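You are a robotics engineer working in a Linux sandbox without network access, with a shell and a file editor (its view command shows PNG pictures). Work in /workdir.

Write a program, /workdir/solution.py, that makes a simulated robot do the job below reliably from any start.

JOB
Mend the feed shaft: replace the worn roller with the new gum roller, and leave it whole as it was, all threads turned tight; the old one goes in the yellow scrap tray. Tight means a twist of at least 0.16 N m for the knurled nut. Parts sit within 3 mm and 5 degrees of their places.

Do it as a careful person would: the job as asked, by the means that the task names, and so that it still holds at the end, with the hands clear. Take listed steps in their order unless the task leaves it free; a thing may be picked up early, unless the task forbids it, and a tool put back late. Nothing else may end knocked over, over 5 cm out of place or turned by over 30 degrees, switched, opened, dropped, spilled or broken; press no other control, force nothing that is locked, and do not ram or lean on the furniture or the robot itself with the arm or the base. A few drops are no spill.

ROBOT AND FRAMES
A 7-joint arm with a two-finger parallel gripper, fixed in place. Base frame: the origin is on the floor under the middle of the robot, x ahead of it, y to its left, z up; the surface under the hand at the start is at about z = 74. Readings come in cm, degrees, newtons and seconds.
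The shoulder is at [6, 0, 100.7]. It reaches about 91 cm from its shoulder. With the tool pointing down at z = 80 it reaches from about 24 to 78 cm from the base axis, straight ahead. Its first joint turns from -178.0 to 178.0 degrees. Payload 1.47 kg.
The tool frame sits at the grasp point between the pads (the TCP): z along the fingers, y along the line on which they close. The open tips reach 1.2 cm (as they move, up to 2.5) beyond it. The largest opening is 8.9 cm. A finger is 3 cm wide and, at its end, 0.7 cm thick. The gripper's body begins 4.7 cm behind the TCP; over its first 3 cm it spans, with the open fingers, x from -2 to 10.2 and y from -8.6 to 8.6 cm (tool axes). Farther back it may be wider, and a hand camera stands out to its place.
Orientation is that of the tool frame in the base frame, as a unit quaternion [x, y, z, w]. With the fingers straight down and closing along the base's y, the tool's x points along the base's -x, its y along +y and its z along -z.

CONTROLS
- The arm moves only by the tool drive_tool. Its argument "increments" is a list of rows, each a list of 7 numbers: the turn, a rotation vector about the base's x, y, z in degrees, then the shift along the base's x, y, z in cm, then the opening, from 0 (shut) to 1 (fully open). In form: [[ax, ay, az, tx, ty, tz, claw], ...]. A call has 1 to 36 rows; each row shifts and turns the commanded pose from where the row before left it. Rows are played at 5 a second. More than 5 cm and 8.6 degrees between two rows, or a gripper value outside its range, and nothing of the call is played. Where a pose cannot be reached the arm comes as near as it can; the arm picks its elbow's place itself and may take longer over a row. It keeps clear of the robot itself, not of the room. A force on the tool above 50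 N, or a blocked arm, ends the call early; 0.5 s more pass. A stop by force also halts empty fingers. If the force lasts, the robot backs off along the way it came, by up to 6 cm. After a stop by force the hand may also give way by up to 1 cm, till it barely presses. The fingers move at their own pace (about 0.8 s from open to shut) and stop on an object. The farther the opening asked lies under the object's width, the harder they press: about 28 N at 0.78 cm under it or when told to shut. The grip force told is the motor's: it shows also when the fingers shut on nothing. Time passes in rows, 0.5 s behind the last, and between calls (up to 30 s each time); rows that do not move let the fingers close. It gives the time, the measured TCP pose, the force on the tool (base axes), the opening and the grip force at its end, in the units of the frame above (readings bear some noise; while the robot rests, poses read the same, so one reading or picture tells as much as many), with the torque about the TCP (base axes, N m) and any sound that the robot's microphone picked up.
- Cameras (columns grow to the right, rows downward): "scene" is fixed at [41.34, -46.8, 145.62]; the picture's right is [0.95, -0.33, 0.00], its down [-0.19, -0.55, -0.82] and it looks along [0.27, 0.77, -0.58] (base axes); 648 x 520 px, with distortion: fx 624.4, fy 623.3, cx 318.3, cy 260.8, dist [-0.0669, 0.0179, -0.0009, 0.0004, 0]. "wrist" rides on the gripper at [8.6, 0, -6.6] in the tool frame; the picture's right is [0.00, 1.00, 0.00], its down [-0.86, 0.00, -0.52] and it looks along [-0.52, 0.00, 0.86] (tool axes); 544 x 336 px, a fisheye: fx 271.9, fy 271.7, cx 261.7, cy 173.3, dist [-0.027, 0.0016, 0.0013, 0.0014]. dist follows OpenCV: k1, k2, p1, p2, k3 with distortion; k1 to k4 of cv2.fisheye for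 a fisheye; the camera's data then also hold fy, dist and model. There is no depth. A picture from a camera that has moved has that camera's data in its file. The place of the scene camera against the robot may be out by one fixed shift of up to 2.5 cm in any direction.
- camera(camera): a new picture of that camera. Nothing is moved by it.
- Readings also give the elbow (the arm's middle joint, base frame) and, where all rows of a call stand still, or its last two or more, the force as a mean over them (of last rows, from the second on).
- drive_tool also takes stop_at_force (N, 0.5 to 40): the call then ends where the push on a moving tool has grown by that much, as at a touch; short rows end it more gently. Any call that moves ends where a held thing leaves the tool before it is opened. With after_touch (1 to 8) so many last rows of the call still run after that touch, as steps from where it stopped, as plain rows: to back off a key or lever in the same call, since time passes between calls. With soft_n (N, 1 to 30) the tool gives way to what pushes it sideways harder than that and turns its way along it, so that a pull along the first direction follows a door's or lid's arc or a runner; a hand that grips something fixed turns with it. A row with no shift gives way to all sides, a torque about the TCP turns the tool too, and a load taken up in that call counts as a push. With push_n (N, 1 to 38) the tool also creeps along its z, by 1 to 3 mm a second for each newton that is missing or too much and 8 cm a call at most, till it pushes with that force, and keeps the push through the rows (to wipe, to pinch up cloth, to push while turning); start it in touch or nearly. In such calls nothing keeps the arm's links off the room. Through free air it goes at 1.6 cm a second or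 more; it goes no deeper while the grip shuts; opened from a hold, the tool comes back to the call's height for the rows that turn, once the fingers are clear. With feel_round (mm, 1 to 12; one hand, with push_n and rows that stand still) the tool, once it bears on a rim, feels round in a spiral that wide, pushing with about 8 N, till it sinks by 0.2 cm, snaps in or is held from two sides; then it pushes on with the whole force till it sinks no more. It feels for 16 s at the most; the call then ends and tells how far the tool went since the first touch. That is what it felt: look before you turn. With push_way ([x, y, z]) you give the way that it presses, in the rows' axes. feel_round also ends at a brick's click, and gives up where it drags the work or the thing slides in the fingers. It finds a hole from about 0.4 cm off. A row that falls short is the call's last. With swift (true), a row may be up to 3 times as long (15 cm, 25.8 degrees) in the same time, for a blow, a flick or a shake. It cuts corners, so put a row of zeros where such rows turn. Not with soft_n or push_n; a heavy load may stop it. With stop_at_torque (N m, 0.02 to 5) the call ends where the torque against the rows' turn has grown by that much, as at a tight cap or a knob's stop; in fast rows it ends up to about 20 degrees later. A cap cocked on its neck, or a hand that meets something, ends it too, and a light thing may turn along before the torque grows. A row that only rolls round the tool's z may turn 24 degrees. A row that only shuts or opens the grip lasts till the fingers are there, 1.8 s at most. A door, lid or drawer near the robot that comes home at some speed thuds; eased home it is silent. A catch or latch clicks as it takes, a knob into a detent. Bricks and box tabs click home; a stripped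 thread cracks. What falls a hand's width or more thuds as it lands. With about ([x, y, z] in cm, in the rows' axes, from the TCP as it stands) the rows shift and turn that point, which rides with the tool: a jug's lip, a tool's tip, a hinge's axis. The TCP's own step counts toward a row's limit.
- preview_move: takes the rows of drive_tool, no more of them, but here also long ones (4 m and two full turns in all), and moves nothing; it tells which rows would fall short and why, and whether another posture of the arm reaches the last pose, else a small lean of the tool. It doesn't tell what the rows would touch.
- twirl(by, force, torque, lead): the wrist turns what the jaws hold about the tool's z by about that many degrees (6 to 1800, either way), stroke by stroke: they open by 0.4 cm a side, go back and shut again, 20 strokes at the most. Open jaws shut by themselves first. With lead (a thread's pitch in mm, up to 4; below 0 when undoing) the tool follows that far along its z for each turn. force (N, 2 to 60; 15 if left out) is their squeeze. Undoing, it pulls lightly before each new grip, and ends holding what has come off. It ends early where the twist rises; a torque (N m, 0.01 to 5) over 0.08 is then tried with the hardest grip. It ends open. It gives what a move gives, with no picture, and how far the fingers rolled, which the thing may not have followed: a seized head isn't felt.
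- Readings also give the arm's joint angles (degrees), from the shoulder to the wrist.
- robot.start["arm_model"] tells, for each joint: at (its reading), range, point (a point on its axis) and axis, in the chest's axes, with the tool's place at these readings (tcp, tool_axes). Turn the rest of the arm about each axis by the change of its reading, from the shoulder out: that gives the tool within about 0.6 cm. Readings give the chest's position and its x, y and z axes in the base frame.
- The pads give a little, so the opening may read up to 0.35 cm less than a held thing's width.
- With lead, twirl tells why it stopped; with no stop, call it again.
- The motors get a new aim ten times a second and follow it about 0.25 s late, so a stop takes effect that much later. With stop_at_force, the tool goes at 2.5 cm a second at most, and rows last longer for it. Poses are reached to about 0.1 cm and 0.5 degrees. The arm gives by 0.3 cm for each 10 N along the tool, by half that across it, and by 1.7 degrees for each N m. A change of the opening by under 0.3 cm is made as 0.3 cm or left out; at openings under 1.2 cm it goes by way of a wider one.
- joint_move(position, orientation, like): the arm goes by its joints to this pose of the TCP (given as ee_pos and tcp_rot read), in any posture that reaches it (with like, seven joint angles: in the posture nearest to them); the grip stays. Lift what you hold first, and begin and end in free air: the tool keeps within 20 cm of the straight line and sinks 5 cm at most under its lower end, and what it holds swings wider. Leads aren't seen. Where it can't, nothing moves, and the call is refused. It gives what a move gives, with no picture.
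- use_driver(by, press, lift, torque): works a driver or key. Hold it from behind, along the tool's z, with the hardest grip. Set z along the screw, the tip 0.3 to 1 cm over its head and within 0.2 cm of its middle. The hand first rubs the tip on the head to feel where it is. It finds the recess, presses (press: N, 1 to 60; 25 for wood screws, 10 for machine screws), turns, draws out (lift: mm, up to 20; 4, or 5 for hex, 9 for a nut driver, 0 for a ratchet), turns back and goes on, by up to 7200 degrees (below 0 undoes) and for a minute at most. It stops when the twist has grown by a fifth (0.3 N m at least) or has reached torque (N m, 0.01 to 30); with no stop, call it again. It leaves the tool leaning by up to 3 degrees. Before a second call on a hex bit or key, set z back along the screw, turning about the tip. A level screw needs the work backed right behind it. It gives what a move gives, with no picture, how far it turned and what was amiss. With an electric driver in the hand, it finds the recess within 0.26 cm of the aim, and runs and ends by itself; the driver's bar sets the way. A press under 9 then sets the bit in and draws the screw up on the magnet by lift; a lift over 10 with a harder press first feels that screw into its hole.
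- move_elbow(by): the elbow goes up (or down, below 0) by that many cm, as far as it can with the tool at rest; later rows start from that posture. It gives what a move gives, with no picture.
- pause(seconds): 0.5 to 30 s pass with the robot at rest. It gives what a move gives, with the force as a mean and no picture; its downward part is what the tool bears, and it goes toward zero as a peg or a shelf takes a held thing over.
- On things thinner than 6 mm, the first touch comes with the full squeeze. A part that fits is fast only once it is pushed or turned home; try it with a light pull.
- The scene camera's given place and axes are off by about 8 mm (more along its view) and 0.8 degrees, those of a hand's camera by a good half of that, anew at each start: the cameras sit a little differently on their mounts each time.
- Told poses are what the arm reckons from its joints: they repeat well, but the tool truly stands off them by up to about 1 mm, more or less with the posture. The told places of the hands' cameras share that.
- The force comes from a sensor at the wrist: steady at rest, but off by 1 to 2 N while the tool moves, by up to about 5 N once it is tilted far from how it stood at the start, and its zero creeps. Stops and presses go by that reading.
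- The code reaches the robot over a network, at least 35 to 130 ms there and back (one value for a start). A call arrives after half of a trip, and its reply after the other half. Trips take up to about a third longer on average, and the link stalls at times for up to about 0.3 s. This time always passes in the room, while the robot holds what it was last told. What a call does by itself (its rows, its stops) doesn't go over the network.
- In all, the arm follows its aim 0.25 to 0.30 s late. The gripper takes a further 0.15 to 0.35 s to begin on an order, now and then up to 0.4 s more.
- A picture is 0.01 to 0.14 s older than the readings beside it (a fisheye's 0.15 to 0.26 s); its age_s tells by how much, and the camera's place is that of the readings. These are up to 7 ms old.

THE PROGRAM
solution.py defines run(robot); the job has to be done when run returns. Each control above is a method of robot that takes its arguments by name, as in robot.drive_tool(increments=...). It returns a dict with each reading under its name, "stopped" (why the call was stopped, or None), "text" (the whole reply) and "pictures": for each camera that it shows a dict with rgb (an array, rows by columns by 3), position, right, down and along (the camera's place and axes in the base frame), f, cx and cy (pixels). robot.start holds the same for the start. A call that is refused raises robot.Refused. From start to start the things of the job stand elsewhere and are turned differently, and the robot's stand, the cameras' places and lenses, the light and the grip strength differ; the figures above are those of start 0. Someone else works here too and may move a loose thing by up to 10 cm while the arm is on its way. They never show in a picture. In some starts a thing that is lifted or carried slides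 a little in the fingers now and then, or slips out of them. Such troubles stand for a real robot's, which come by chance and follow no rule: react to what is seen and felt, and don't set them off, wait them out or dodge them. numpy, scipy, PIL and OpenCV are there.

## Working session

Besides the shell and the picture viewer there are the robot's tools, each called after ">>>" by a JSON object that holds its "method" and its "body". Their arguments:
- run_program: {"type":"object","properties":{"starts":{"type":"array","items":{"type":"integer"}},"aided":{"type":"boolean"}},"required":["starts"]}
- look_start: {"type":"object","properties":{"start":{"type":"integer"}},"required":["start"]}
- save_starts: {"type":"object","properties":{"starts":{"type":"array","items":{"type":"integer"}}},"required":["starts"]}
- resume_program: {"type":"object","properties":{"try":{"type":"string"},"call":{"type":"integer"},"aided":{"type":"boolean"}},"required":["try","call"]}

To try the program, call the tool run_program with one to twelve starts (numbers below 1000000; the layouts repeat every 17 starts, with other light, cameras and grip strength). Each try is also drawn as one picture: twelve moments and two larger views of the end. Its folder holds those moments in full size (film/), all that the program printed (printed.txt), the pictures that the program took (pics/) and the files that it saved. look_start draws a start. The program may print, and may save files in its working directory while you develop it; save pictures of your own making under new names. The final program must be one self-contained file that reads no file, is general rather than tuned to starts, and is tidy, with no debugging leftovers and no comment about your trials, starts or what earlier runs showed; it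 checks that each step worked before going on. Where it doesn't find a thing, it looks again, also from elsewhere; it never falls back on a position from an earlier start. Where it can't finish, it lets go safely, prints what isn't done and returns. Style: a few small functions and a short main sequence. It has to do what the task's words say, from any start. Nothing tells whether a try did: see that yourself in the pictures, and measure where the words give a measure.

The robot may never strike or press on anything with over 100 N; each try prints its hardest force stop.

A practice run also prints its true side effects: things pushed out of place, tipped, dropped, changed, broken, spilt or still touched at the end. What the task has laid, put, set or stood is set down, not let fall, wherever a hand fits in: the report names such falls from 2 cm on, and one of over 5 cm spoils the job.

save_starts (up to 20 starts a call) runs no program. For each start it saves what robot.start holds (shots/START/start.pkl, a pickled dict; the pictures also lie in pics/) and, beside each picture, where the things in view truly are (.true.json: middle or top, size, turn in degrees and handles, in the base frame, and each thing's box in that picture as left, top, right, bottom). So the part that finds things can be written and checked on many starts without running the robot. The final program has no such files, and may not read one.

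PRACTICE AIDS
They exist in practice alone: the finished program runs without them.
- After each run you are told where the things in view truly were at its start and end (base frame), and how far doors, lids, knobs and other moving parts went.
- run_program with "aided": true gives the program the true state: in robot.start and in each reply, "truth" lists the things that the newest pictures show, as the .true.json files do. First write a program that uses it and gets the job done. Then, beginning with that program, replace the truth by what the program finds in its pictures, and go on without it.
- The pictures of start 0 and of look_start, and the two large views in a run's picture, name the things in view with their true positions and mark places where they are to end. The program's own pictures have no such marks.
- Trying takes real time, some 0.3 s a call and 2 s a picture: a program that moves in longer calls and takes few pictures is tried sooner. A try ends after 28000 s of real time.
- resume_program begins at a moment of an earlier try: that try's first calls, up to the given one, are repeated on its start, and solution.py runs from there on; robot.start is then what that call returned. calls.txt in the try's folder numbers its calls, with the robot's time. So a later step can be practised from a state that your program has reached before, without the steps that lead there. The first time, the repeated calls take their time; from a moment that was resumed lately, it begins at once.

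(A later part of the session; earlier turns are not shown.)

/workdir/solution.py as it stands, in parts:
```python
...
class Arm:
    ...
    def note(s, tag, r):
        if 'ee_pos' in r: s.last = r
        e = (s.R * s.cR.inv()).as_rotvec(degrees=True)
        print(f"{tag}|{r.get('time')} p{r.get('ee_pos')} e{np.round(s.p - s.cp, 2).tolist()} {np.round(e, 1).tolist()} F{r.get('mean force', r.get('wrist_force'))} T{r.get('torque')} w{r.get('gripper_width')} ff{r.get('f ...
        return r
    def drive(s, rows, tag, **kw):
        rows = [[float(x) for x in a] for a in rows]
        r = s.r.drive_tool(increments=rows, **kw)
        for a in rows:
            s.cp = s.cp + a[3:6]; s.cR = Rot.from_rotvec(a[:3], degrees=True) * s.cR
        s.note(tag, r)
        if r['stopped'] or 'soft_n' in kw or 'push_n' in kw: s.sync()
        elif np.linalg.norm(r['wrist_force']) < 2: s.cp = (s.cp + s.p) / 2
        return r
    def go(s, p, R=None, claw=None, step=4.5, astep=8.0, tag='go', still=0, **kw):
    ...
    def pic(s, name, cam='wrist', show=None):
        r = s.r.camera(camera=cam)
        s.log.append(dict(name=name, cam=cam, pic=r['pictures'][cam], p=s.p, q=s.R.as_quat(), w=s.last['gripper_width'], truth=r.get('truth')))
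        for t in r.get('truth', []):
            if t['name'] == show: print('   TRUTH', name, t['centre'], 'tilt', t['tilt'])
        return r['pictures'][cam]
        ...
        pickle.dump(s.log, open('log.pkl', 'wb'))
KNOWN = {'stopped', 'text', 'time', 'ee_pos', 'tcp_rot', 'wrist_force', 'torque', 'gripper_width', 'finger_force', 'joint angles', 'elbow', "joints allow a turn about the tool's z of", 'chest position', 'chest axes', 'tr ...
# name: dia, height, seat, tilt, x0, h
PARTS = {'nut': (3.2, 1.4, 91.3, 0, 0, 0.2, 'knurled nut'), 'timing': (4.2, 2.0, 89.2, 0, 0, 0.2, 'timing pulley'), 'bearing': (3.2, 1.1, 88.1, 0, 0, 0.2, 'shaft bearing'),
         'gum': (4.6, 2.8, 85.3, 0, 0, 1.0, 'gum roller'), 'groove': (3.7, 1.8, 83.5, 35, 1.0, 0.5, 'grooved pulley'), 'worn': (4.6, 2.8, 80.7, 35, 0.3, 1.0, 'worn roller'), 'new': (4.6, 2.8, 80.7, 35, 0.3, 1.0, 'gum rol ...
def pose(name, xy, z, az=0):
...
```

View /workdir/pics/m1.png

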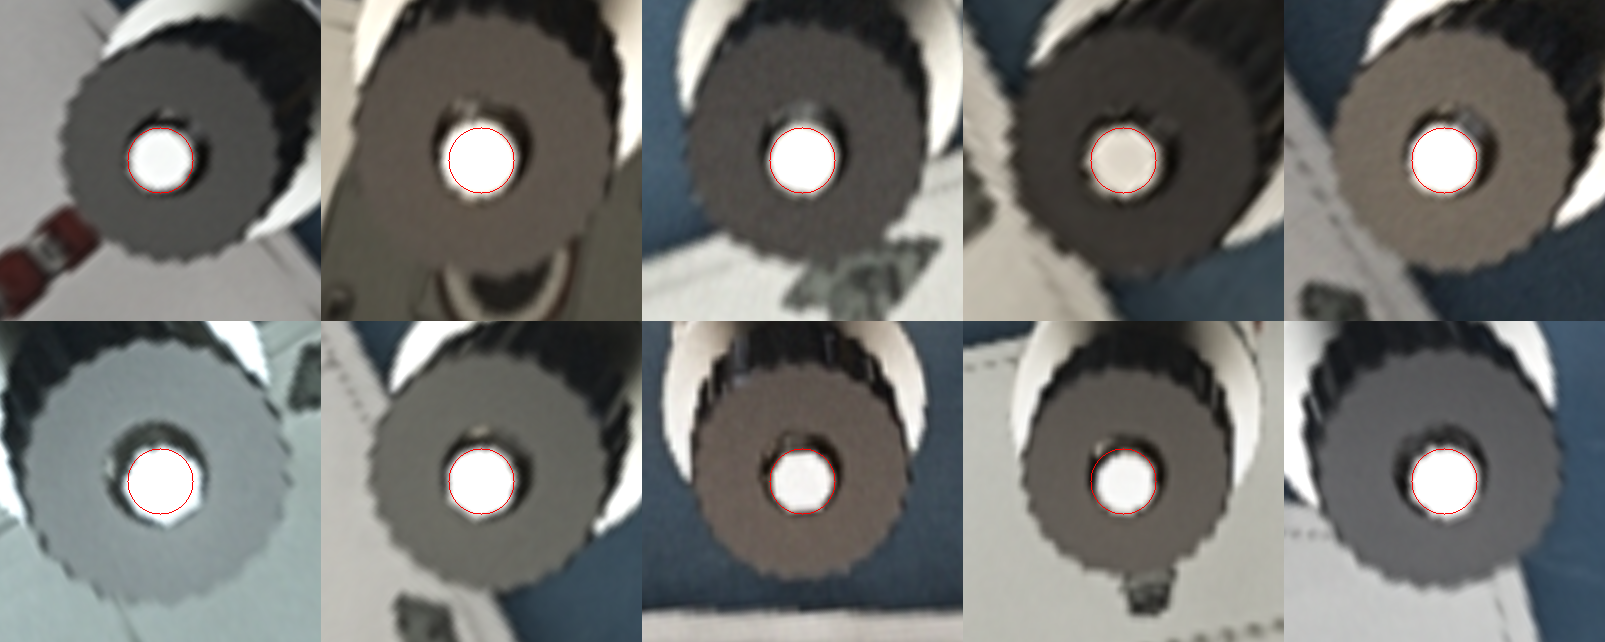

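```bash
cd /workdir; cat > dev/program.py <<'E'
"""Mend the feed shaft: strip it, scrap the worn roller, rebuild it with the new one, tighten the nut.

Lengths are in cm and angles in degrees. A hand pose is given by three things: the place of the
"foot" (the middle of the underside of the part that is held or about to be held), the "swing"
of the hand about the vertical, counted from the outward direction, and the "tilt" of the fingers.
"""
from collections import namedtuple
from dataclasses import dataclass

import cv2
import numpy as np
from scipy.optimize import least_squares
from scipy.spatial.transform import Rotation

TABLE = 74.0
TIP = TABLE + 18.9          # top of the shaft
TRAVEL = TIP + 1.7          # height at which the foot crosses the bench
SHOULDER = np.array([6.0, 0.0, 100.7])
UP = np.array([0.0, 0.0, 1.0])
SWING = 45                  # usual swing: it keeps the last joint away from its ends
NUT_TORQUE = 0.25
PITCH_MM = 1.5
THREAD_START = TIP - 0.7    # underside of the nut when it rests on the first thread

# The part's axis crosses the fingertips at tool x = inset, at `rise` over its underside.
# Parts low on the shaft need tilted fingers, so that the shaft passes behind the palm.
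Grip = namedtuple('Grip', 'tilt inset rise')
TIP_RINGS = [(0.43, 0), (1.56, -0.2)]
ROLLER_RINGS = [(0.62, 0), (1.2, 0), (2.3, -0.2)]


class Trouble(Exception):
    """A step did not work."""


@dataclass(eq=False)
class Part:
    name: str
    width: float
    height: float
    seat: float             # its underside when it sits on the shaft
    grip: Grip
    rings: list             # circles seen on its top face: (radius, height against the top)
    red: bool = False
    foot: np.ndarray = None     # where it was last seen or put
    on_shaft: bool = True


def make_parts():
    """The parts on the shaft from the nut down to the worn roller, and the new roller."""
    top_down, roller_tilted = Grip(0, 0, 0.2), Grip(35, 0.3, 1.0)
    return [
        Part('knurled nut', 3.2, 1.4, TABLE + 17.3, top_down, [(0.54, 0), (1.56, 0)]),
        Part('timing pulley', 4.2, 2.0, TABLE + 15.2, top_down, [(0.62, 0), (2.1, 0)]),
        Part('bearing', 3.2, 1.1, TABLE + 14.1, top_down, [(0.62, 0), (0.92, 0), (1.34, 0), (1.6, 0)]),
        Part('gum roller', 4.6, 2.8, TABLE + 11.3, Grip(0, 0, 1.0), ROLLER_RINGS, red=True),
        Part('grooved pulley', 3.7, 1.8, TABLE + 9.5, Grip(35, 1.0, 0.5), [(0.62, 0), (1.85, 0)]),
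        Part('worn roller', 4.6, 2.8, TABLE + 6.7, roller_tilted, ROLLER_RINGS),
        Part('new roller', 4.6, 2.8, TABLE + 6.7, roller_tilted, ROLLER_RINGS, red=True, on_shaft=False),
    ]


# ---------------------------------------------------------------- geometry

def at(point, z):
    return np.array([point[0], point[1], z], float)


def apart(a, b):
    """Horizontal distance between points."""
    return np.linalg.norm(np.asarray(a)[..., :2] - np.asarray(b)[..., :2], axis=-1)


def heading(point):
    return np.degrees(np.arctan2(point[1] - SHOULDER[1], point[0] - SHOULDER[0]))


def beside(point, inward, left):
    """The point shifted toward the robot and to its left."""
    return point + Rotation.from_euler('z', heading(point), degrees=True).apply([-inward, left, 0])


def hand_rotation(azimuth, tilt):
    return Rotation.from_euler('ZY', [azimuth, 180 - tilt], degrees=True)


def foot_offset(part, grip):
    """The foot of a gripped part in the tool frame."""
    fingertip = np.sqrt(5.5 ** 2 - (part.width / 2 - 0.9) ** 2) - 3.0
    return [grip.inset, 0, fingertip] + hand_rotation(0, grip.tilt).inv().apply(-grip.rise * UP)


def hand_pose(foot, swing, tilt, offset):
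    rotation = hand_rotation(heading(foot) + swing, tilt)
    return foot - rotation.apply(offset), rotation


def reachable(tcp, rotation):
    x, y, z = rotation.inv().apply(tcp - SHOULDER)
    return 25 < np.hypot(np.hypot(x, y) - 7.6, z - 24.7) < 64.2


def grid(centre, half, step):
    ticks = np.arange(-round(half / step), round(half / step) + 1) * step
    x, y = np.meshgrid(ticks, ticks, indexing='ij')
    return np.dstack([x, y, 0 * x]) + centre


def best_place(places, scores):
    return places.reshape(-1, 3)[scores.argmax()], float(scores.max())


# ---------------------------------------------------------------- pictures

def project(pic, points):
    """Pixel columns and rows of points given in the base frame."""
    axes = np.c_[pic['right'], pic['down'], pic['along']]
    x, y, z = np.moveaxis((points - pic['position']) @ axes, -1, 0)
    k = pic['dist']
    if pic['model'] == 'fisheye':
        r = np.hypot(x, y) + 1e-9
        angle = np.arctan2(r, z)
        u, v = np.array([x, y]) / r * angle * np.polyval([*k[3::-1], 1], angle ** 2)
    else:
        x, y = np.clip(np.array([x, y]) / np.maximum(z, 1e-3), -1, 1)
        u, v = np.array([x, y]) * np.polyval([k[4], k[1], k[0], 1], x * x + y * y)
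    return np.array([pic['f'] * u + pic['cx'], pic['fy'] * v + pic['cy']])


def corrected(pic, error):
    """The picture with its camera shifted by error[:3] and turned by error[3:], in its own axes."""
    axes = np.c_[pic['right'], pic['down'], pic['along']]
    right, down, along = (axes @ Rotation.from_rotvec(error[3:], degrees=True).as_matrix()).T
    return dict(pic, position=pic['position'] + axes @ error[:3], right=right, down=down, along=along)


def colours(pic, points):
    """The colours seen at a 2-D array of points; near black outside the picture."""
    rgb = cv2.remap(np.float32(pic['rgb']), *np.float32(project(pic, points)), cv2.INTER_CUBIC)
    return np.maximum(rgb, 0) + 8


def is_red(rgb):
    return rgb[..., 0] > 1.6 * rgb[..., 1:].max(axis=-1)


def is_yellow(rgb):
    r, g, b = np.moveaxis(rgb, -1, 0)
    return (g > 1.75 * b) & (r > 0.85 * g) & (r < 1.6 * g)


def blueness(rgb):
    return np.log(rgb[..., 2] / rgb[..., 0])


def ring_scores(pic, rings, centre, span, step):
    """For a level grid of places: how well the picture's edges follow the rings laid round each."""
    places, total = grid(centre, span, step), 0
    for radius, height in rings:
        offsets = grid([0, 0, 0], radius + 0.3, step) @ [1, 1j, 0]
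        band = np.exp(-0.5 * ((abs(offsets) - radius) / max(step, 0.06)) ** 2)
        radial = band / band.sum() * np.exp(2j * np.angle(offsets))
        margin = len(radial) // 2
        view = colours(pic, grid(centre + height * UP, (len(places) // 2 + margin) * step, step))
        view = cv2.GaussianBlur(np.sqrt(view), (0, 0), max(0.05 / step, 0.7))
        gx, gy = np.gradient(view, step, axis=(0, 1))
        edges = ((gx + 1j * gy) ** 2).sum(axis=2)
        near = np.ones((2 * round(0.12 / step) + 1,) * 2)
        edges /= cv2.dilate(np.float32(abs(edges)), near) + 30
        for half in (np.real, np.imag):
            score = cv2.filter2D(np.float32(half(edges)), -1, np.float32(half(radial)))
            total = total + score[margin:-margin, margin:-margin] / len(rings)
    return places, total


def find_rings(pic, rings, centre, span):
    """Middle and score of the best match to the rings, level with `centre` and within `span` of it."""
    rough, _ = best_place(*ring_scores(pic, rings, centre, span, 0.1))
    return best_place(*ring_scores(pic, rings, rough, 0.25, 0.025))


def find_level(pic, part, axis, low, high):
    """Height and score of the part's underside, for a part known to lie on a vertical axis."""
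    levels = np.arange(low, high, 0.1)
    scores = [ring_scores(pic, part.rings, at(axis, z + part.height), 0.05, 0.05)[1].max() for z in levels]
    return levels[np.argmax(scores)], max(scores)


def find_stack(pic):
    """Place and score of the best match to the full shaft: dark nut, red roller, brown roller."""
    places = grid([55, 0, TABLE], 70, 0.5)
    toward = (pic['position'] - places) * [1, 1, 0]
    toward /= np.linalg.norm(toward, axis=2, keepdims=True) + 1e-9

    def side(radius, height, across):
        return np.array([colours(pic, places + np.sqrt(max(radius ** 2 - s * s, 0)) * toward
                                 + s * np.cross(toward, UP) + height * UP) for s in across])

    red = np.mean([is_red(side(2.3, h, (-1.6, 0, 1.6))) for h in (12.2, 13.2)], axis=(0, 1))
    narrow = np.mean(~is_red(side(0, 12.7, (-3.2, 3.2))), axis=0)
    dark = np.mean(side(1.6, 18, (-0.8, 0, 0.8)).max(axis=-1) < 0.6 * np.median(pic['rgb']), axis=0)
    worn = side(2.3, 7.8, (-0.8, 0.8))
    brown = np.mean(~is_red(worn) & (blueness(worn) < 0), axis=0)
    return best_place(places, cv2.blur(red * narrow * (1 + dark) * (1 + brown) / 4, (3, 3)))


def find_tray(pic, centre, span):
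    """Middle of the yellow tray's floor, or None if the tray is not wholly in view."""
    places = grid(at(centre, TABLE + 1.7), span, 0.25)
    yellow = cv2.morphologyEx(np.uint8(is_yellow(colours(pic, places))), cv2.MORPH_OPEN, np.ones((3, 3)))
    outlines = cv2.findContours(yellow, cv2.RETR_EXTERNAL, cv2.CHAIN_APPROX_SIMPLE)[0]
    for outline in sorted(outlines, key=cv2.contourArea, reverse=True)[:1]:
        hull = cv2.moments(cv2.convexHull(outline))
        if 135 < hull['m00'] * 0.25 ** 2 < 280:
            return at(places[round(hull['m01'] / hull['m00']), round(hull['m10'] / hull['m00'])], TABLE + 0.4)
    return None


def bare_table(pics, places):
    """Which places of a 0.5 cm grid show the bench's own colour in any of the pictures."""
    views = [cv2.medianBlur(np.uint8(np.minimum(colours(pic, places), 255)), 3) for pic in pics]
    blue = np.max([blueness(np.float32(view)) for view in views], axis=0)
    bare = np.uint8(blue > np.percentile(blue, 80) - 0.25)
    return cv2.medianBlur(bare, 5)


# ---------------------------------------------------------------- the arm

class Arm:
    """Moves the foot point, keeps the latest readings and watches the part in the fingers."""

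    def __init__(self, robot):
        self.robot = robot
        self.state = robot.start
        self.offset = np.zeros(3)
        self.claw = 1.0
        self.held = None
        self.camera_error = np.zeros(6)

    @property
    def tcp(self):
        return np.array(self.state['ee_pos'], float)

    @property
    def rotation(self):
        return Rotation.from_quat(self.state['tcp_rot'])

    @property
    def foot(self):
        return self.tcp + self.rotation.apply(self.offset)

    @property
    def gap(self):
        return self.state['gripper_width']

    def angles(self):
        """Azimuth and tilt of the hand; the last joint tells which full turn the azimuth is in."""
        x_axis, y_axis, z_axis = self.rotation.as_matrix().T
        rough = heading(self.tcp) + 180 - self.state['joint angles'][6]
        azimuth = np.degrees(np.arctan2(-y_axis[0], y_axis[1]))
        return rough + (azimuth - rough + 180) % 360 - 180, np.degrees(np.arctan2(-x_axis[2], -z_axis[2]))

    def look(self):
        return corrected(self.robot.camera(camera='wrist')['pictures']['wrist'], self.camera_error)

    def drive(self, rows, **options):
        """Play rows of turn and shift. Returns whether a stop ended them."""
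        for first in range(0, len(rows), 36):
            increments = [[*map(float, row), self.claw] for row in rows[first:first + 36]]
            self.state = self.robot.drive_tool(increments=increments, **options)
            if self.held and abs(self.gap - self.held.width) > 0.5:
                raise Trouble(f'the {self.held.name} is not properly in the fingers')
            if self.state['stopped']:
                return True
        return False

    def move(self, foot, swing, tilt, within=0.4):
        """Go straight to a pose through free air, and correct until it is reached."""
        tcp, rotation = hand_pose(foot, swing, tilt, self.offset)
        for attempt in range(4):
            start, end = np.array(self.angles()), np.array([heading(foot) + swing, tilt])
            count = 1 + int(max(np.linalg.norm(tcp - self.tcp) / 4.5, np.linalg.norm(end - start) / 6.5))
            turns = [self.rotation] + [hand_rotation(*a) for a in np.linspace(start, end, count + 1)[1:]]
            rows = [[*(b * a.inv()).as_rotvec(degrees=True), *(tcp - self.tcp) / count]
                    for a, b in zip(turns, turns[1:])]
            if self.drive(rows + [np.zeros(6)]):
                raise Trouble('a move was stopped')
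            miss = np.linalg.norm(self.foot - foot)
            if apart(self.foot, foot) < within and miss < 0.4:
                return
            if miss > 1:
                self.state = self.robot.move_elbow(by=30)
        if miss > 0.5:
            raise Trouble('the arm cannot reach a pose')

    def shift_to(self, z, step=4.5, **options):
        """Take the foot straight up or down. Returns whether a stop ended the move."""
        rise = z - self.foot[2]
        count = 1 + int(abs(rise) / step)
        return self.drive([[0, 0, 0, 0, 0, rise / count]] * count, **options)

    def travel(self, foot, swing, tilt, offset=None):
        """Go to a pose up, over and down, so as to clear the shaft."""
        short = apart(self.foot, foot) < 3 and offset is None
        if not short and self.foot[2] < TRAVEL - 0.3:
            self.shift_to(TRAVEL)
        if offset is not None:
            self.offset = offset
        if not short and foot[2] < TRAVEL:
            self.move(at(foot, TRAVEL), swing, tilt)
        self.move(foot, swing, tilt)

    def open(self, gap):
        self.held, self.claw = None, min(gap / 8.9, 1.0)
        self.drive([np.zeros(6)])

    def close(self, part):
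        """Grip the part where it stands and note how it sits in the hand."""
        self.claw = 0.0
        self.drive([np.zeros(6)] * 2)
        if abs(self.gap - part.width) > 0.3:
            raise Trouble(f'the fingers missed the {part.name}')
        self.held, self.offset = part, self.rotation.inv().apply(part.foot - self.tcp)

    def twirl(self, by, torque):
        """Turn the nut along its thread. Returns why the turning stopped, if it did."""
        self.state = self.robot.twirl(by=by, force=25, torque=torque, lead=float(np.sign(by)) * PITCH_MM)
        self.held, self.claw = None, min(self.gap / 8.9, 1.0)
        return self.state['stopped'] or ''


# ---------------------------------------------------------------- the bench

class Bench:
    """Where things are, and which places and hand poses are free."""

    def __init__(self, parts, shaft, pics):
        self.parts, self.shaft = parts, shaft
        self.tray = None
        self.places = grid(at(shaft, TABLE), 50, 0.5)
        self.bare = bare_table(pics, self.places)
        self.blocked = []

    def mark_loose(self, foot, radius):
        """Loose things are kept track of one by one, so take them out of the map of fixed ones."""
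        self.bare[apart(self.places, foot) < radius] = 1

    def columns(self, without=None):
        """Obstacles as upright columns (x, y, top, radius). Unknown things count as steep mounds."""
        depth = cv2.distanceTransform(1 - self.bare, cv2.DIST_L2, 3)[::3, ::3] * 0.5
        fixed = np.dstack([self.places[::3, ::3, :2], TABLE + 2 * depth, 0 * depth + 0.7])
        loose = [[*p.foot[:2], TABLE + 3, p.width / 2] for p in self.parts
                 if p is not without and p.foot is not None and not p.on_shaft]
        loose += [[*place[:2], TABLE + 3, 2.5] for place in self.blocked]
        known = [[*self.shaft[:2], TIP, 2.4], [*self.tray[:2], TABLE + 3.3, 8.5]]
        return np.vstack([fixed[(depth > 0) & (depth < 14)], *known, *loose])

    @staticmethod
    def hand_balls(part, grip, foot, swing):
        """The hand about a part as balls (x, y, z, radius): tips, knuckles, body and camera."""
        jaw = part.width / 2 + 0.8
        balls = np.array([[0, s * y, z, r] for s in (-1, 1) for y, z, r in
                          ((jaw, 1, 1.4), (jaw + 1.2, -2, 1.8), (jaw + 2, -6, 2.4))]
                         + [[0, 0, -9.5, 5.6], [0, 0, -16, 5.2], [8.6, 0, -7.6, 2.2], [5.5, 0, -10, 1.5]])
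        tcp, rotation = hand_pose(foot, swing, grip.tilt, foot_offset(part, grip))
        return np.c_[tcp + rotation.apply(balls[:, :3]), balls[:, 3]]

    def clearance(self, part, grip, foot, swing, columns):
        """Least gap between the hand and the obstacles; very negative for a pose out of reach."""
        poses = [hand_pose(at(foot, z), swing, grip.tilt, foot_offset(part, grip)) for z in (TABLE, TRAVEL)]
        if not all(reachable(*pose) for pose in poses):
            return -99
        balls = self.hand_balls(part, grip, foot, swing)[:, None]
        above = np.maximum(balls[..., 2] - columns[:, 2], 0)
        return np.min(np.hypot(apart(balls, columns), above) - balls[..., 3] - columns[:, 3])

    def choose_grip(self, part):
        """Grip and swing for a loose part: its own grip if there is room, else the roomiest other one."""
        columns, options = self.columns(without=part), []
        others = [Grip(tilt, 0.2, min(part.grip.rise, 0.3 + tilt / 40)) for tilt in (0, 12, 24)]
        for grip in [part.grip, *others]:
            for swing in range(25, 340, 10):
                room = min(self.clearance(part, grip, part.foot, swing, columns), 1.5)
                options.append((room + (grip is part.grip) - abs(swing - SWING) / 1000, grip, swing))
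        return max(options, key=lambda option: option[0])[1:]

    def free_spot(self, part, grip):
        """The nearest bare place for a part that leaves room to fetch the new roller."""
        columns, new = self.columns(without=part), self.parts[-1]
        taken = columns
        if part is not new and not new.on_shaft:
            new_grip, swing = self.choose_grip(new)
            balls = self.hand_balls(new, new_grip, new.foot, swing)
            taken = np.vstack([columns, balls[balls[:, 2] - balls[:, 3] < TABLE + 5]])
        spots = grid(at(self.shaft, TABLE), 36, 1.5).reshape(-1, 3)
        for spot in sorted(spots, key=lambda s: apart(s, beside(self.shaft, 8, -4))):
            if (np.min(apart(taken, spot) - taken[:, 3]) > 5.5
                    and self.clearance(part, grip, spot, SWING, columns) > 1.5):
                return spot
        raise Trouble('there is no free place on the bench')


# ---------------------------------------------------------------- finding things

LOOKOUTS = [(10, 11), (10, -11), (10, -32), (10, 32), (22, 0)]


def overview(arm, centre, inward, left):
    """A picture from high above, looking straight down."""
    arm.travel(at(beside(centre, inward, left), TABLE + 34), 180, -30, offset=np.zeros(3))
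    return arm.look()


def stack_guesses(arm):
    """Likely places of the shaft: from the start pictures first, then from a look round."""
    guesses = [find_stack(pic) for pic in arm.robot.start['pictures'].values()]
    yield from (place for place, score in sorted(guesses, key=lambda g: -g[1]) if score > 0.4)
    for bearing in np.radians([0, -40, 40]):
        centre = SHOULDER + 52 * np.array([np.cos(bearing), np.sin(bearing), 0])
        place, score = find_stack(overview(arm, centre, 10, 0))
        if score > 0.3:
            yield place


def unwind(arm, place):
    """Take the plain posture: elbow up and the last joint mid-range."""
    tcp, rotation = hand_pose(at(beside(place, 10, 11), TABLE + 34), 180, -30, np.zeros(3))
    try:
        arm.state = arm.robot.joint_move(position=tcp.tolist(), orientation=rotation.as_quat().tolist(),
                                         like=[float(heading(tcp)), 0, 0, 90, 0, 70, 0])
    except arm.robot.Refused:
        arm.state = arm.robot.move_elbow(by=30)


def find_shaft(arm):
    """The shaft's tip, confirmed in two overviews, and those overviews."""
    for guess in stack_guesses(arm):
        unwind(arm, guess)
        pics = [overview(arm, guess, *lookout) for lookout in LOOKOUTS[:2]]
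        (first, score1), (second, score2) = [find_rings(pic, TIP_RINGS, at(guess, TIP), 10) for pic in pics]
        if min(score1, score2) > 0.25 and apart(first, second) < 3:
            return (first + second) / 2, pics
    raise Trouble('the shaft was not found')


def calibrate(arm, tip):
    """Find the tip's exact place and the wrist camera's mounting error from views all round the tip."""
    pics = []
    for swing, inward, height in ((180, 7, 6), (225, 0, 4), (135, 6, 9), (90, 0, 4), (SWING, 5, 10), (SWING, 0, 4)):
        arm.move(beside(tip, inward, 0) + height * UP, swing, 0)
        pics.append(arm.look())

    def misfit(x, pixels):
        misses = [project(corrected(pic, x[2:]), at(x, TIP)) - seen for pic, seen in zip(pics, pixels)]
        return np.r_[np.ravel(misses) / 0.7, x[2:] / [0.5, 0.5, 1.0, 0.5, 0.5, 0.5]]

    x = np.r_[tip[:2], np.zeros(6)]
    for rings, span in ((TIP_RINGS[:1], 2.0), (TIP_RINGS, 0.6)):
        views = [corrected(pic, x[2:]) for pic in pics]
        pixels = [project(view, find_rings(view, rings, at(x, TIP), span)[0]) for view in views]
        x = least_squares(misfit, x, args=(pixels,), loss='soft_l1').x
    if np.median(abs(misfit(x, pixels)[:-6])) > 3:
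        raise Trouble('the views of the shaft do not agree')
    arm.camera_error = x[2:]
    return at(x, TIP)


def spot_part(pic, bench, part, centre, span):
    """Foot and score of the best match to a loose part, leaving out places where other things are."""
    places, scores = ring_scores(pic, part.rings, at(centre, TABLE + part.height), span, 0.1 if span < 15 else 0.15)
    others = [p.foot for p in bench.parts if p is not part and p.foot is not None and not p.on_shaft]
    for place in [bench.shaft, *others]:
        scores[apart(places, place) < 3] = 0
    for _ in range(8):
        top, score = best_place(places, scores)
        circle = grid(top, part.width / 2, 0.2)
        face = colours(pic, circle)[abs(apart(circle, top) - 0.38 * part.width) < 0.2]
        if (is_red(face).mean() > 0.5) == part.red:
            return at(top, TABLE), score
        scores[apart(places, top) < 1.5] = 0
    return at(centre, TABLE), 0


def search_part(arm, bench, part, pics=()):
    """Look over the whole bench for a loose part, from one lookout after another."""
    best, best_score = None, 0.25
    for k, lookout in enumerate(LOOKOUTS):
        pic = pics[k] if k < len(pics) else overview(arm, bench.shaft, *lookout)
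        foot, score = spot_part(pic, bench, part, bench.shaft, 45)
        if score > best_score:
            best, best_score = foot, score
        if best_score > 0.4 and k > 0:
            break
    if best is None:
        raise Trouble(f'the {part.name} was not found')
    part.foot, part.on_shaft = best, False


def search_tray(arm, bench, pics=()):
    for k, lookout in enumerate(LOOKOUTS):
        tray = find_tray(pics[k] if k < len(pics) else overview(arm, bench.shaft, *lookout), bench.shaft, 50)
        if tray is not None:
            return tray
    raise Trouble('the scrap tray was not found')


def survey(arm, parts):
    """Find the shaft, the tray, the new roller and the free part of the bench."""
    tip, pics = find_shaft(arm)
    shaft = calibrate(arm, tip)
    pics = [corrected(pic, arm.camera_error) for pic in pics]
    bench = Bench(parts, shaft, pics)
    for part in parts[:-1]:
        part.foot = at(shaft, part.seat)
    bench.tray = search_tray(arm, bench, pics)
    search_part(arm, bench, parts[-1], pics)
    bench.mark_loose(bench.tray, 10.5)
    bench.mark_loose(parts[-1].foot, 3.8)
    return bench


def sight(arm, bench, part, height, swing, tilt, offset=None):
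    """Hover over where the part should lie and return where it is seen, or None."""
    arm.travel(at(part.foot, TABLE + part.height + height), swing, tilt, offset)
    pic = arm.look()
    foot, score = spot_part(pic, bench, part, part.foot, 12)
    if score < 0.4:
        return None
    return at(find_rings(pic, part.rings, foot + part.height * UP, 0.2)[0], TABLE)


def home_in(arm, bench, part):
    """Close in on a loose part until two looks agree on its place. Returns grip and swing for it."""
    for _ in range(6):
        grip, swing = bench.choose_grip(part)
        planned = part.foot
        far = sight(arm, bench, part, 10, swing, grip.tilt, foot_offset(part, grip))
        if far is None:
            search_part(arm, bench, part)
            continue
        part.foot = far
        near = sight(arm, bench, part, 5, swing, grip.tilt) if apart(far, planned) < 1.5 else None
        if near is not None and apart(near, far) < 0.4:
            part.foot = (near + far) / 2
            return grip, swing
    raise Trouble(f'the {part.name} was not seen lying still')


def level_on_shaft(arm, bench, part):
    """Height of the part's underside on the shaft as seen from above, or None if it is not there."""
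    level, score = find_level(arm.look(), part, bench.shaft, part.seat - 0.6, TIP + 0.3)
    return level if score > 0.2 else None


# ---------------------------------------------------------------- handling parts

def grasp(arm, part, swing, tilt):
    """Come down round a part from just above it and grip it."""
    arm.open(part.width + 1.6)
    arm.move(at(part.foot, min(arm.foot[2], TRAVEL if part.on_shaft else TABLE + 4)), swing, tilt, within=0.1)
    arm.shift_to(part.foot[2], step=0.5, stop_at_force=6)
    if arm.foot[2] > part.foot[2] + 0.6:
        raise Trouble(f'the hand met something on its way to the {part.name}')
    arm.move(part.foot, swing, tilt, within=0.08)
    arm.close(part)


def unscrew(arm, bench, nut):
    """Turn the nut until it comes off its thread in the fingers."""
    for _ in range(8):
        if 'come off' in arm.twirl(-1800, 0.6):
            arm.held, arm.claw = nut, 0.0
            arm.offset = arm.rotation.inv().apply(at(bench.shaft, arm.foot[2]) - arm.tcp)
            return
    raise Trouble('the nut does not come off')


def take_off(arm, bench, part):
    """Draw the topmost part off the shaft."""
    arm.travel(at(bench.shaft, TRAVEL), SWING, part.grip.tilt, foot_offset(part, part.grip))
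    grasp(arm, part, SWING, part.grip.tilt)
    if part is bench.parts[0]:
        unscrew(arm, bench, part)
    for force in (15, 25, 30):
        if not arm.shift_to(TRAVEL, step=0.5, stop_at_force=force):
            part.on_shaft = False
            return
    raise Trouble(f'the {part.name} sticks on the shaft')


def set_down(arm, part, foot, swing, tilt):
    """Lower the held part until it stands on what is under it, and let go."""
    arm.move(at(foot, TABLE + 5), swing, tilt)
    if not arm.shift_to(foot[2] - 1.0, step=0.25, stop_at_force=3) or arm.foot[2] > foot[2] + 1.5:
        arm.shift_to(TABLE + 8)
        raise Trouble(f'the {part.name} did not come to rest where it should')
    part.foot = at(arm.foot, foot[2])
    arm.open(part.width + 1.0)
    arm.shift_to(TABLE + 8)


def park(arm, bench, part, grip=None):
    """Stand the held part on a free place of the bench, after a look that the place is still free."""
    grip = grip or part.grip
    for _ in range(5):
        spot = bench.free_spot(part, grip)
        arm.travel(at(spot, TABLE + 11), SWING, grip.tilt)
        blue = blueness(colours(arm.look(), grid(spot, 2.6, 0.2)))
        if np.mean(blue < np.percentile(blue, 90) - 0.35) < 0.1:
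            return set_down(arm, part, spot, SWING, grip.tilt)
        bench.blocked.append(spot)
    raise Trouble(f'there is no place for the {part.name}')


def fetch(arm, bench, part):
    """Get the part into the hand with its own grip, from the shaft or from the bench."""
    if part.on_shaft:
        return take_off(arm, bench, part)
    for _ in range(3):
        grip, swing = home_in(arm, bench, part)
        grasp(arm, part, swing, grip.tilt)
        arm.shift_to(TABLE + 6)
        if grip is part.grip:
            return
        park(arm, bench, part, grip)
    raise Trouble(f'there is no room to grip the {part.name}')


def scrap(arm, bench, part):
    """Stand the held part in the middle of the tray."""
    tilt = part.grip.tilt
    ahead = hand_rotation(heading(bench.tray) + SWING, 0).apply([-1, 0, 0])
    for _ in range(4):
        arm.travel(at(bench.tray - 6 * ahead, TRAVEL), SWING, tilt)
        seen = find_tray(arm.look(), bench.tray, 25)
        if seen is None:
            seen = search_tray(arm, bench)
        moved, bench.tray = apart(seen, bench.tray) > 1.5, seen
        if not moved:
            arm.travel(at(bench.tray + 0.8 * ahead, TABLE + 8), SWING, tilt)
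            return set_down(arm, part, bench.tray + 0.8 * ahead, SWING, tilt)
    raise Trouble('the tray was not seen standing still')


def find_bore(arm, bench, part):
    """Lower the held part over the shaft's tip, trying further places round it while it lands on the tip."""
    tilt = part.grip.tilt
    arm.travel(at(bench.shaft, TRAVEL), SWING, tilt)
    if tilt == 0:
        level, score = find_level(arm.look(), part, arm.foot, arm.foot[2] - 1.2, arm.foot[2] + 0.5)
        if score > 0.25:
            arm.offset = arm.rotation.inv().apply(at(arm.foot, level) - arm.tcp)
    hover = TIP + 1.0
    axes = hand_rotation(heading(bench.shaft) + SWING, 0)
    for x, y in ((0, 0), (1, 0), (-1, 0), (0, 1), (0, -1), (1, 1), (-1, -1), (1, -1), (-1, 1), (2, 0), (-2, 0)):
        arm.move(at(bench.shaft + axes.apply([0.2 * x, 0.2 * y, 0]), hover), SWING, tilt, within=0.05)
        arm.shift_to(TIP - 1.0, step=0.1, stop_at_force=5)
        if arm.foot[2] < TIP - 0.4:
            return
        hover = arm.foot[2] + 0.5
        arm.shift_to(hover)
    raise Trouble(f'the {part.name} does not go over the tip')


def thread_on(arm, bench, part):
    """Put the held part on the shaft, lead it down to its seat and let go."""
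    find_bore(arm, bench, part)
    for force in (10, 14, 18, 22, 26, 26):
        arm.shift_to(part.seat - 0.5, step=0.25, soft_n=1.5, stop_at_force=force)
        if arm.foot[2] < part.seat + 1.1:
            break
    else:
        raise Trouble(f'the {part.name} does not slide down to its seat')
    part.foot, part.on_shaft = at(bench.shaft, part.seat), True
    arm.open(part.width + 1.6)
    arm.shift_to(TRAVEL)
    level = level_on_shaft(arm, bench, part)
    if level is not None and level > part.seat + 0.5:
        raise Trouble(f'the {part.name} is not on its seat')


def screw_on(arm, bench, nut):
    """Start the held nut on its thread and turn it down until it is tight."""
    find_bore(arm, bench, nut)
    nut.foot, nut.on_shaft = at(bench.shaft, THREAD_START), True
    for _ in range(7):
        tight = 'torque' in arm.twirl(1800, NUT_TORQUE)
        level, _ = find_level(arm.look(), nut, bench.shaft, nut.seat - 0.6, TIP + 0.3)
        if tight and level < nut.seat + 0.3:
            return
        if tight:
            break
    raise Trouble('the nut is not tight on its seat')


def put_aside(arm, bench, part):
    """After trouble: put down whatever is held, rise, and see where the part is now."""
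    arm.held = None
    arm.drive([np.zeros(6)] * 3)
    if arm.claw == 0 and arm.gap > 1.8:
        if apart(arm.foot, bench.shaft) < 1 and arm.foot[2] < TIP - 0.4:
            arm.shift_to(part.seat - 0.5, step=0.25, soft_n=1.5, stop_at_force=15)
        else:
            part.on_shaft = False
            return park(arm, bench, part, part.grip._replace(tilt=round(arm.angles()[1])))
    arm.open(part.width + 1.6)
    arm.travel(at(bench.shaft, TRAVEL), SWING, 0, foot_offset(part, Grip(0, 0, 0.2)))
    level = level_on_shaft(arm, bench, part)
    if level is None:
        search_part(arm, bench, part)
    else:
        part.foot, part.on_shaft = at(bench.shaft, max(level, part.seat)), True


def bring(arm, bench, part, deliver):
    """Fetch a part and deliver it, starting over when that goes wrong."""
    for _ in range(5):
        try:
            fetch(arm, bench, part)
            return deliver(arm, bench, part)
        except Trouble as trouble:
            print(f'{trouble}; trying again')
            put_aside(arm, bench, part)
            if deliver is thread_on and part.on_shaft and part.foot[2] < part.seat + 0.4:
                return
    raise Trouble(f'the {part.name} could not be handled')


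def withdraw(arm):
    """Lower anything still held until it is borne, let go, and take the hand clear."""
    arm.held = None
    if arm.claw == 0 and arm.gap > 1.8:
        arm.shift_to(TABLE - 1, step=0.3, stop_at_force=4)
    arm.open(arm.gap + 1.0)
    arm.shift_to(max(TRAVEL, arm.foot[2]))
    arm.drive([[0, 0, 0, *(beside(arm.tcp, 4, 0) - arm.tcp + 2 * UP)]] * 3)


def run(robot):
    arm, parts = Arm(robot), make_parts()
    nut, *upper, worn, new = parts
    steps = [(part, park) for part in (nut, *upper)] + [(worn, scrap)]
    steps += [(part, thread_on) for part in (new, *reversed(upper))] + [(nut, screw_on)]
    try:
        bench = survey(arm, parts)
        while steps:
            bring(arm, bench, *steps[0])
            steps.pop(0)
        print('Done: the roller is replaced and the nut is tight.')
    except (Trouble, robot.Refused) as trouble:
        print(f'Stopped: {trouble}. Not done:', '; '.join(f'{do.__name__} {part.name}' for part, do in steps))
    withdraw(arm)
E
cat > dev/hook.py <<'E'


# ================= development hook =================
import pickle as _pk, time as _tm, traceback as _tb, functools as _ft
_LOG = open('log.txt', 'w'); _PICS = []; _CTX = []; _ST = {}
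def _w(*a):
    print(*a, file=_LOG); _LOG.flush()
def _fmt(v):
    if isinstance(v, Part): return v.name
    if isinstance(v, (Arm, Bench)): return ''
    if isinstance(v, dict): return 'pic%s' % v.get('no', '')
    if isinstance(v, np.ndarray): return str(np.round(v, 2).tolist()) if v.size < 10 else 'arr'
    if isinstance(v, (float, np.floating)): return '%.2f' % v
    if isinstance(v, (tuple, list)): return '(' + ','.join(_fmt(x) for x in v) + ')'
    if callable(v): return v.__name__
    return str(v)
_KNOWN = {'stopped', 'text', 'time', 'ee_pos', 'tcp_rot', 'wrist_force', 'torque', 'gripper_width', 'finger_force', 'joint angles', 'elbow', "joints allow a turn about the tool's z of", 'chest position', 'chest axes', 'truth', 'pictures', 'mean force', 'taken'}
class _Proxy:
    def __init__(s, r): s._r = r; s.start = r.start; s.Refused = r.Refused; s.n = 0; s.last = r.start
    def __getattr__(s, name):
        def call(**kw):
            s.n += 1
            try: r = getattr(s._r, name)(**kw)
            except s.Refused as e:
                _w(f'#{s.n} {name} REFUSED {e}'); raise
            arm = _ST.get('arm')
            if name == 'camera':
                pic = r['pictures'][kw['camera']]; pic['no'] = len(_PICS)
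                _PICS.append(dict(pic=dict(pic, rgb=cv2.imencode('.png', pic['rgb'])[1]), ctx=list(_CTX), truth=r.get('truth'), err=arm.camera_error.copy(), foot=arm.foot, state={k: s.last[k] for k in ('ee_pos', 'tcp_rot', 'gripper_width')}, call=s.n))
                tr = ''
                if r.get('truth') and _ST.get('part'):
                    key = _ST['part'].name.replace('new', 'gum')
                    tr = [(t['centre'], t['tilt']) for t in r['truth'] if key in t['name'] and 'centre' in t and t['centre'][2] != 78.5]
                _w(f'#{s.n} camera pic{len(_PICS) - 1}', tr)
                return r
            if 'ee_pos' in r: s.last = r
            inc = kw.pop('increments', None)
            what = f'{len(inc)}r {np.round(np.sum(inc, 0)[3:6], 2).tolist()}' if inc else ''
            foot = np.array(r['ee_pos']) + Rotation.from_quat(r['tcp_rot']).apply(arm.offset)
            z = Rotation.from_quat(r['tcp_rot']).as_matrix()
            _w(f"#{s.n} t{r['time']} {name[:5]} {what} {kw if name != 'joint_move' and kw else ''} foot{np.round(foot, 2).tolist()} lean{np.degrees(np.arcsin(z[2, 1])):.1f},{np.degrees(np.arctan2(-z[2, 0], -z[2, 2])):.1f} F{r.get('mean force', r['wrist_force'])} w{r['gripper_width']} q{np.round(r['joint angles']).astype(int).tolist()}".replace(', ', ','),
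               (r['stopped'] or '')[:110], {k: v for k, v in r.items() if k not in _KNOWN and not k.startswith('stopped')} or '')
            return r
        return call
def _trace(f):
    @_ft.wraps(f)
    def g(*a, **k):
        for v in a:
            if isinstance(v, Arm): _ST['arm'] = v
            if isinstance(v, Bench): _ST['bench'] = v
            if isinstance(v, Part) and f.__name__ == 'bring': _ST['part'] = v
        args = ' '.join(x for x in (_fmt(v) for v in a) if x)
        quiet = f.__name__ in _QUIET
        if not quiet: _w('>' * (len(_CTX) + 1), f.__name__, args)
        _CTX.append(f.__name__ + ' ' + args); t = _tm.process_time()
        try: r = f(*a, **k)
        except Exception as e:
            _w('!!', f.__name__, repr(e)); raise
        finally: _CTX.pop()
        if r is not None: _w('  =', f.__name__, args if quiet else '', '->', _fmt(r), '(%.1fs)' % (_tm.process_time() - t))
        if f.__name__ == 'calibrate': _w('  camera error', _fmt(a[0].camera_error))
        return r
    return g
_QUIET = ('find_rings', 'find_level', 'find_stack', 'find_tray', 'spot_part', 'choose_grip', 'free_spot')
for _n, _f in list(globals().items()):
    if callable(_f) and getattr(_f, '__code__', None) and not _n.startswith('_') and (_n in _QUIET or _f.__code__.co_varnames[:1] == ('arm',)) and _n != 'stack_guesses':
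        globals()[_n] = _trace(_f)
Bench.choose_grip = _trace(Bench.choose_grip); Bench.free_spot = _trace(Bench.free_spot)
_run = run
def run(robot):
    p = _Proxy(robot)
    try: (globals().get('_main') or _run)(p)
    except Exception: _tb.print_exc(); _w(_tb.format_exc())
    b = _ST.get('bench')
    _pk.dump(dict(pics=_PICS, bench=b and dict(shaft=b.shaft, tray=b.tray, bare=b.bare)), open('log.pkl', 'wb'))
E
cat > dev/main_survey.py <<'E'
def _main(robot):
    arm, parts = Arm(robot), make_parts()
    bench = survey(arm, parts)
    print(np.round(bench.shaft,2), np.round(bench.tray,1), np.round(parts[-1].foot,1), np.round(arm.camera_error,2))
E
cat dev/program.py dev/hook.py dev/main_survey.py > solution.py; python3 -m pyflakes dev/program.py 2>/dev/null; python3 -c "import ast;ast.parse(open('solution.py').read())"; wc -l dev/program.py
```

```text
752 dev/program.py
```

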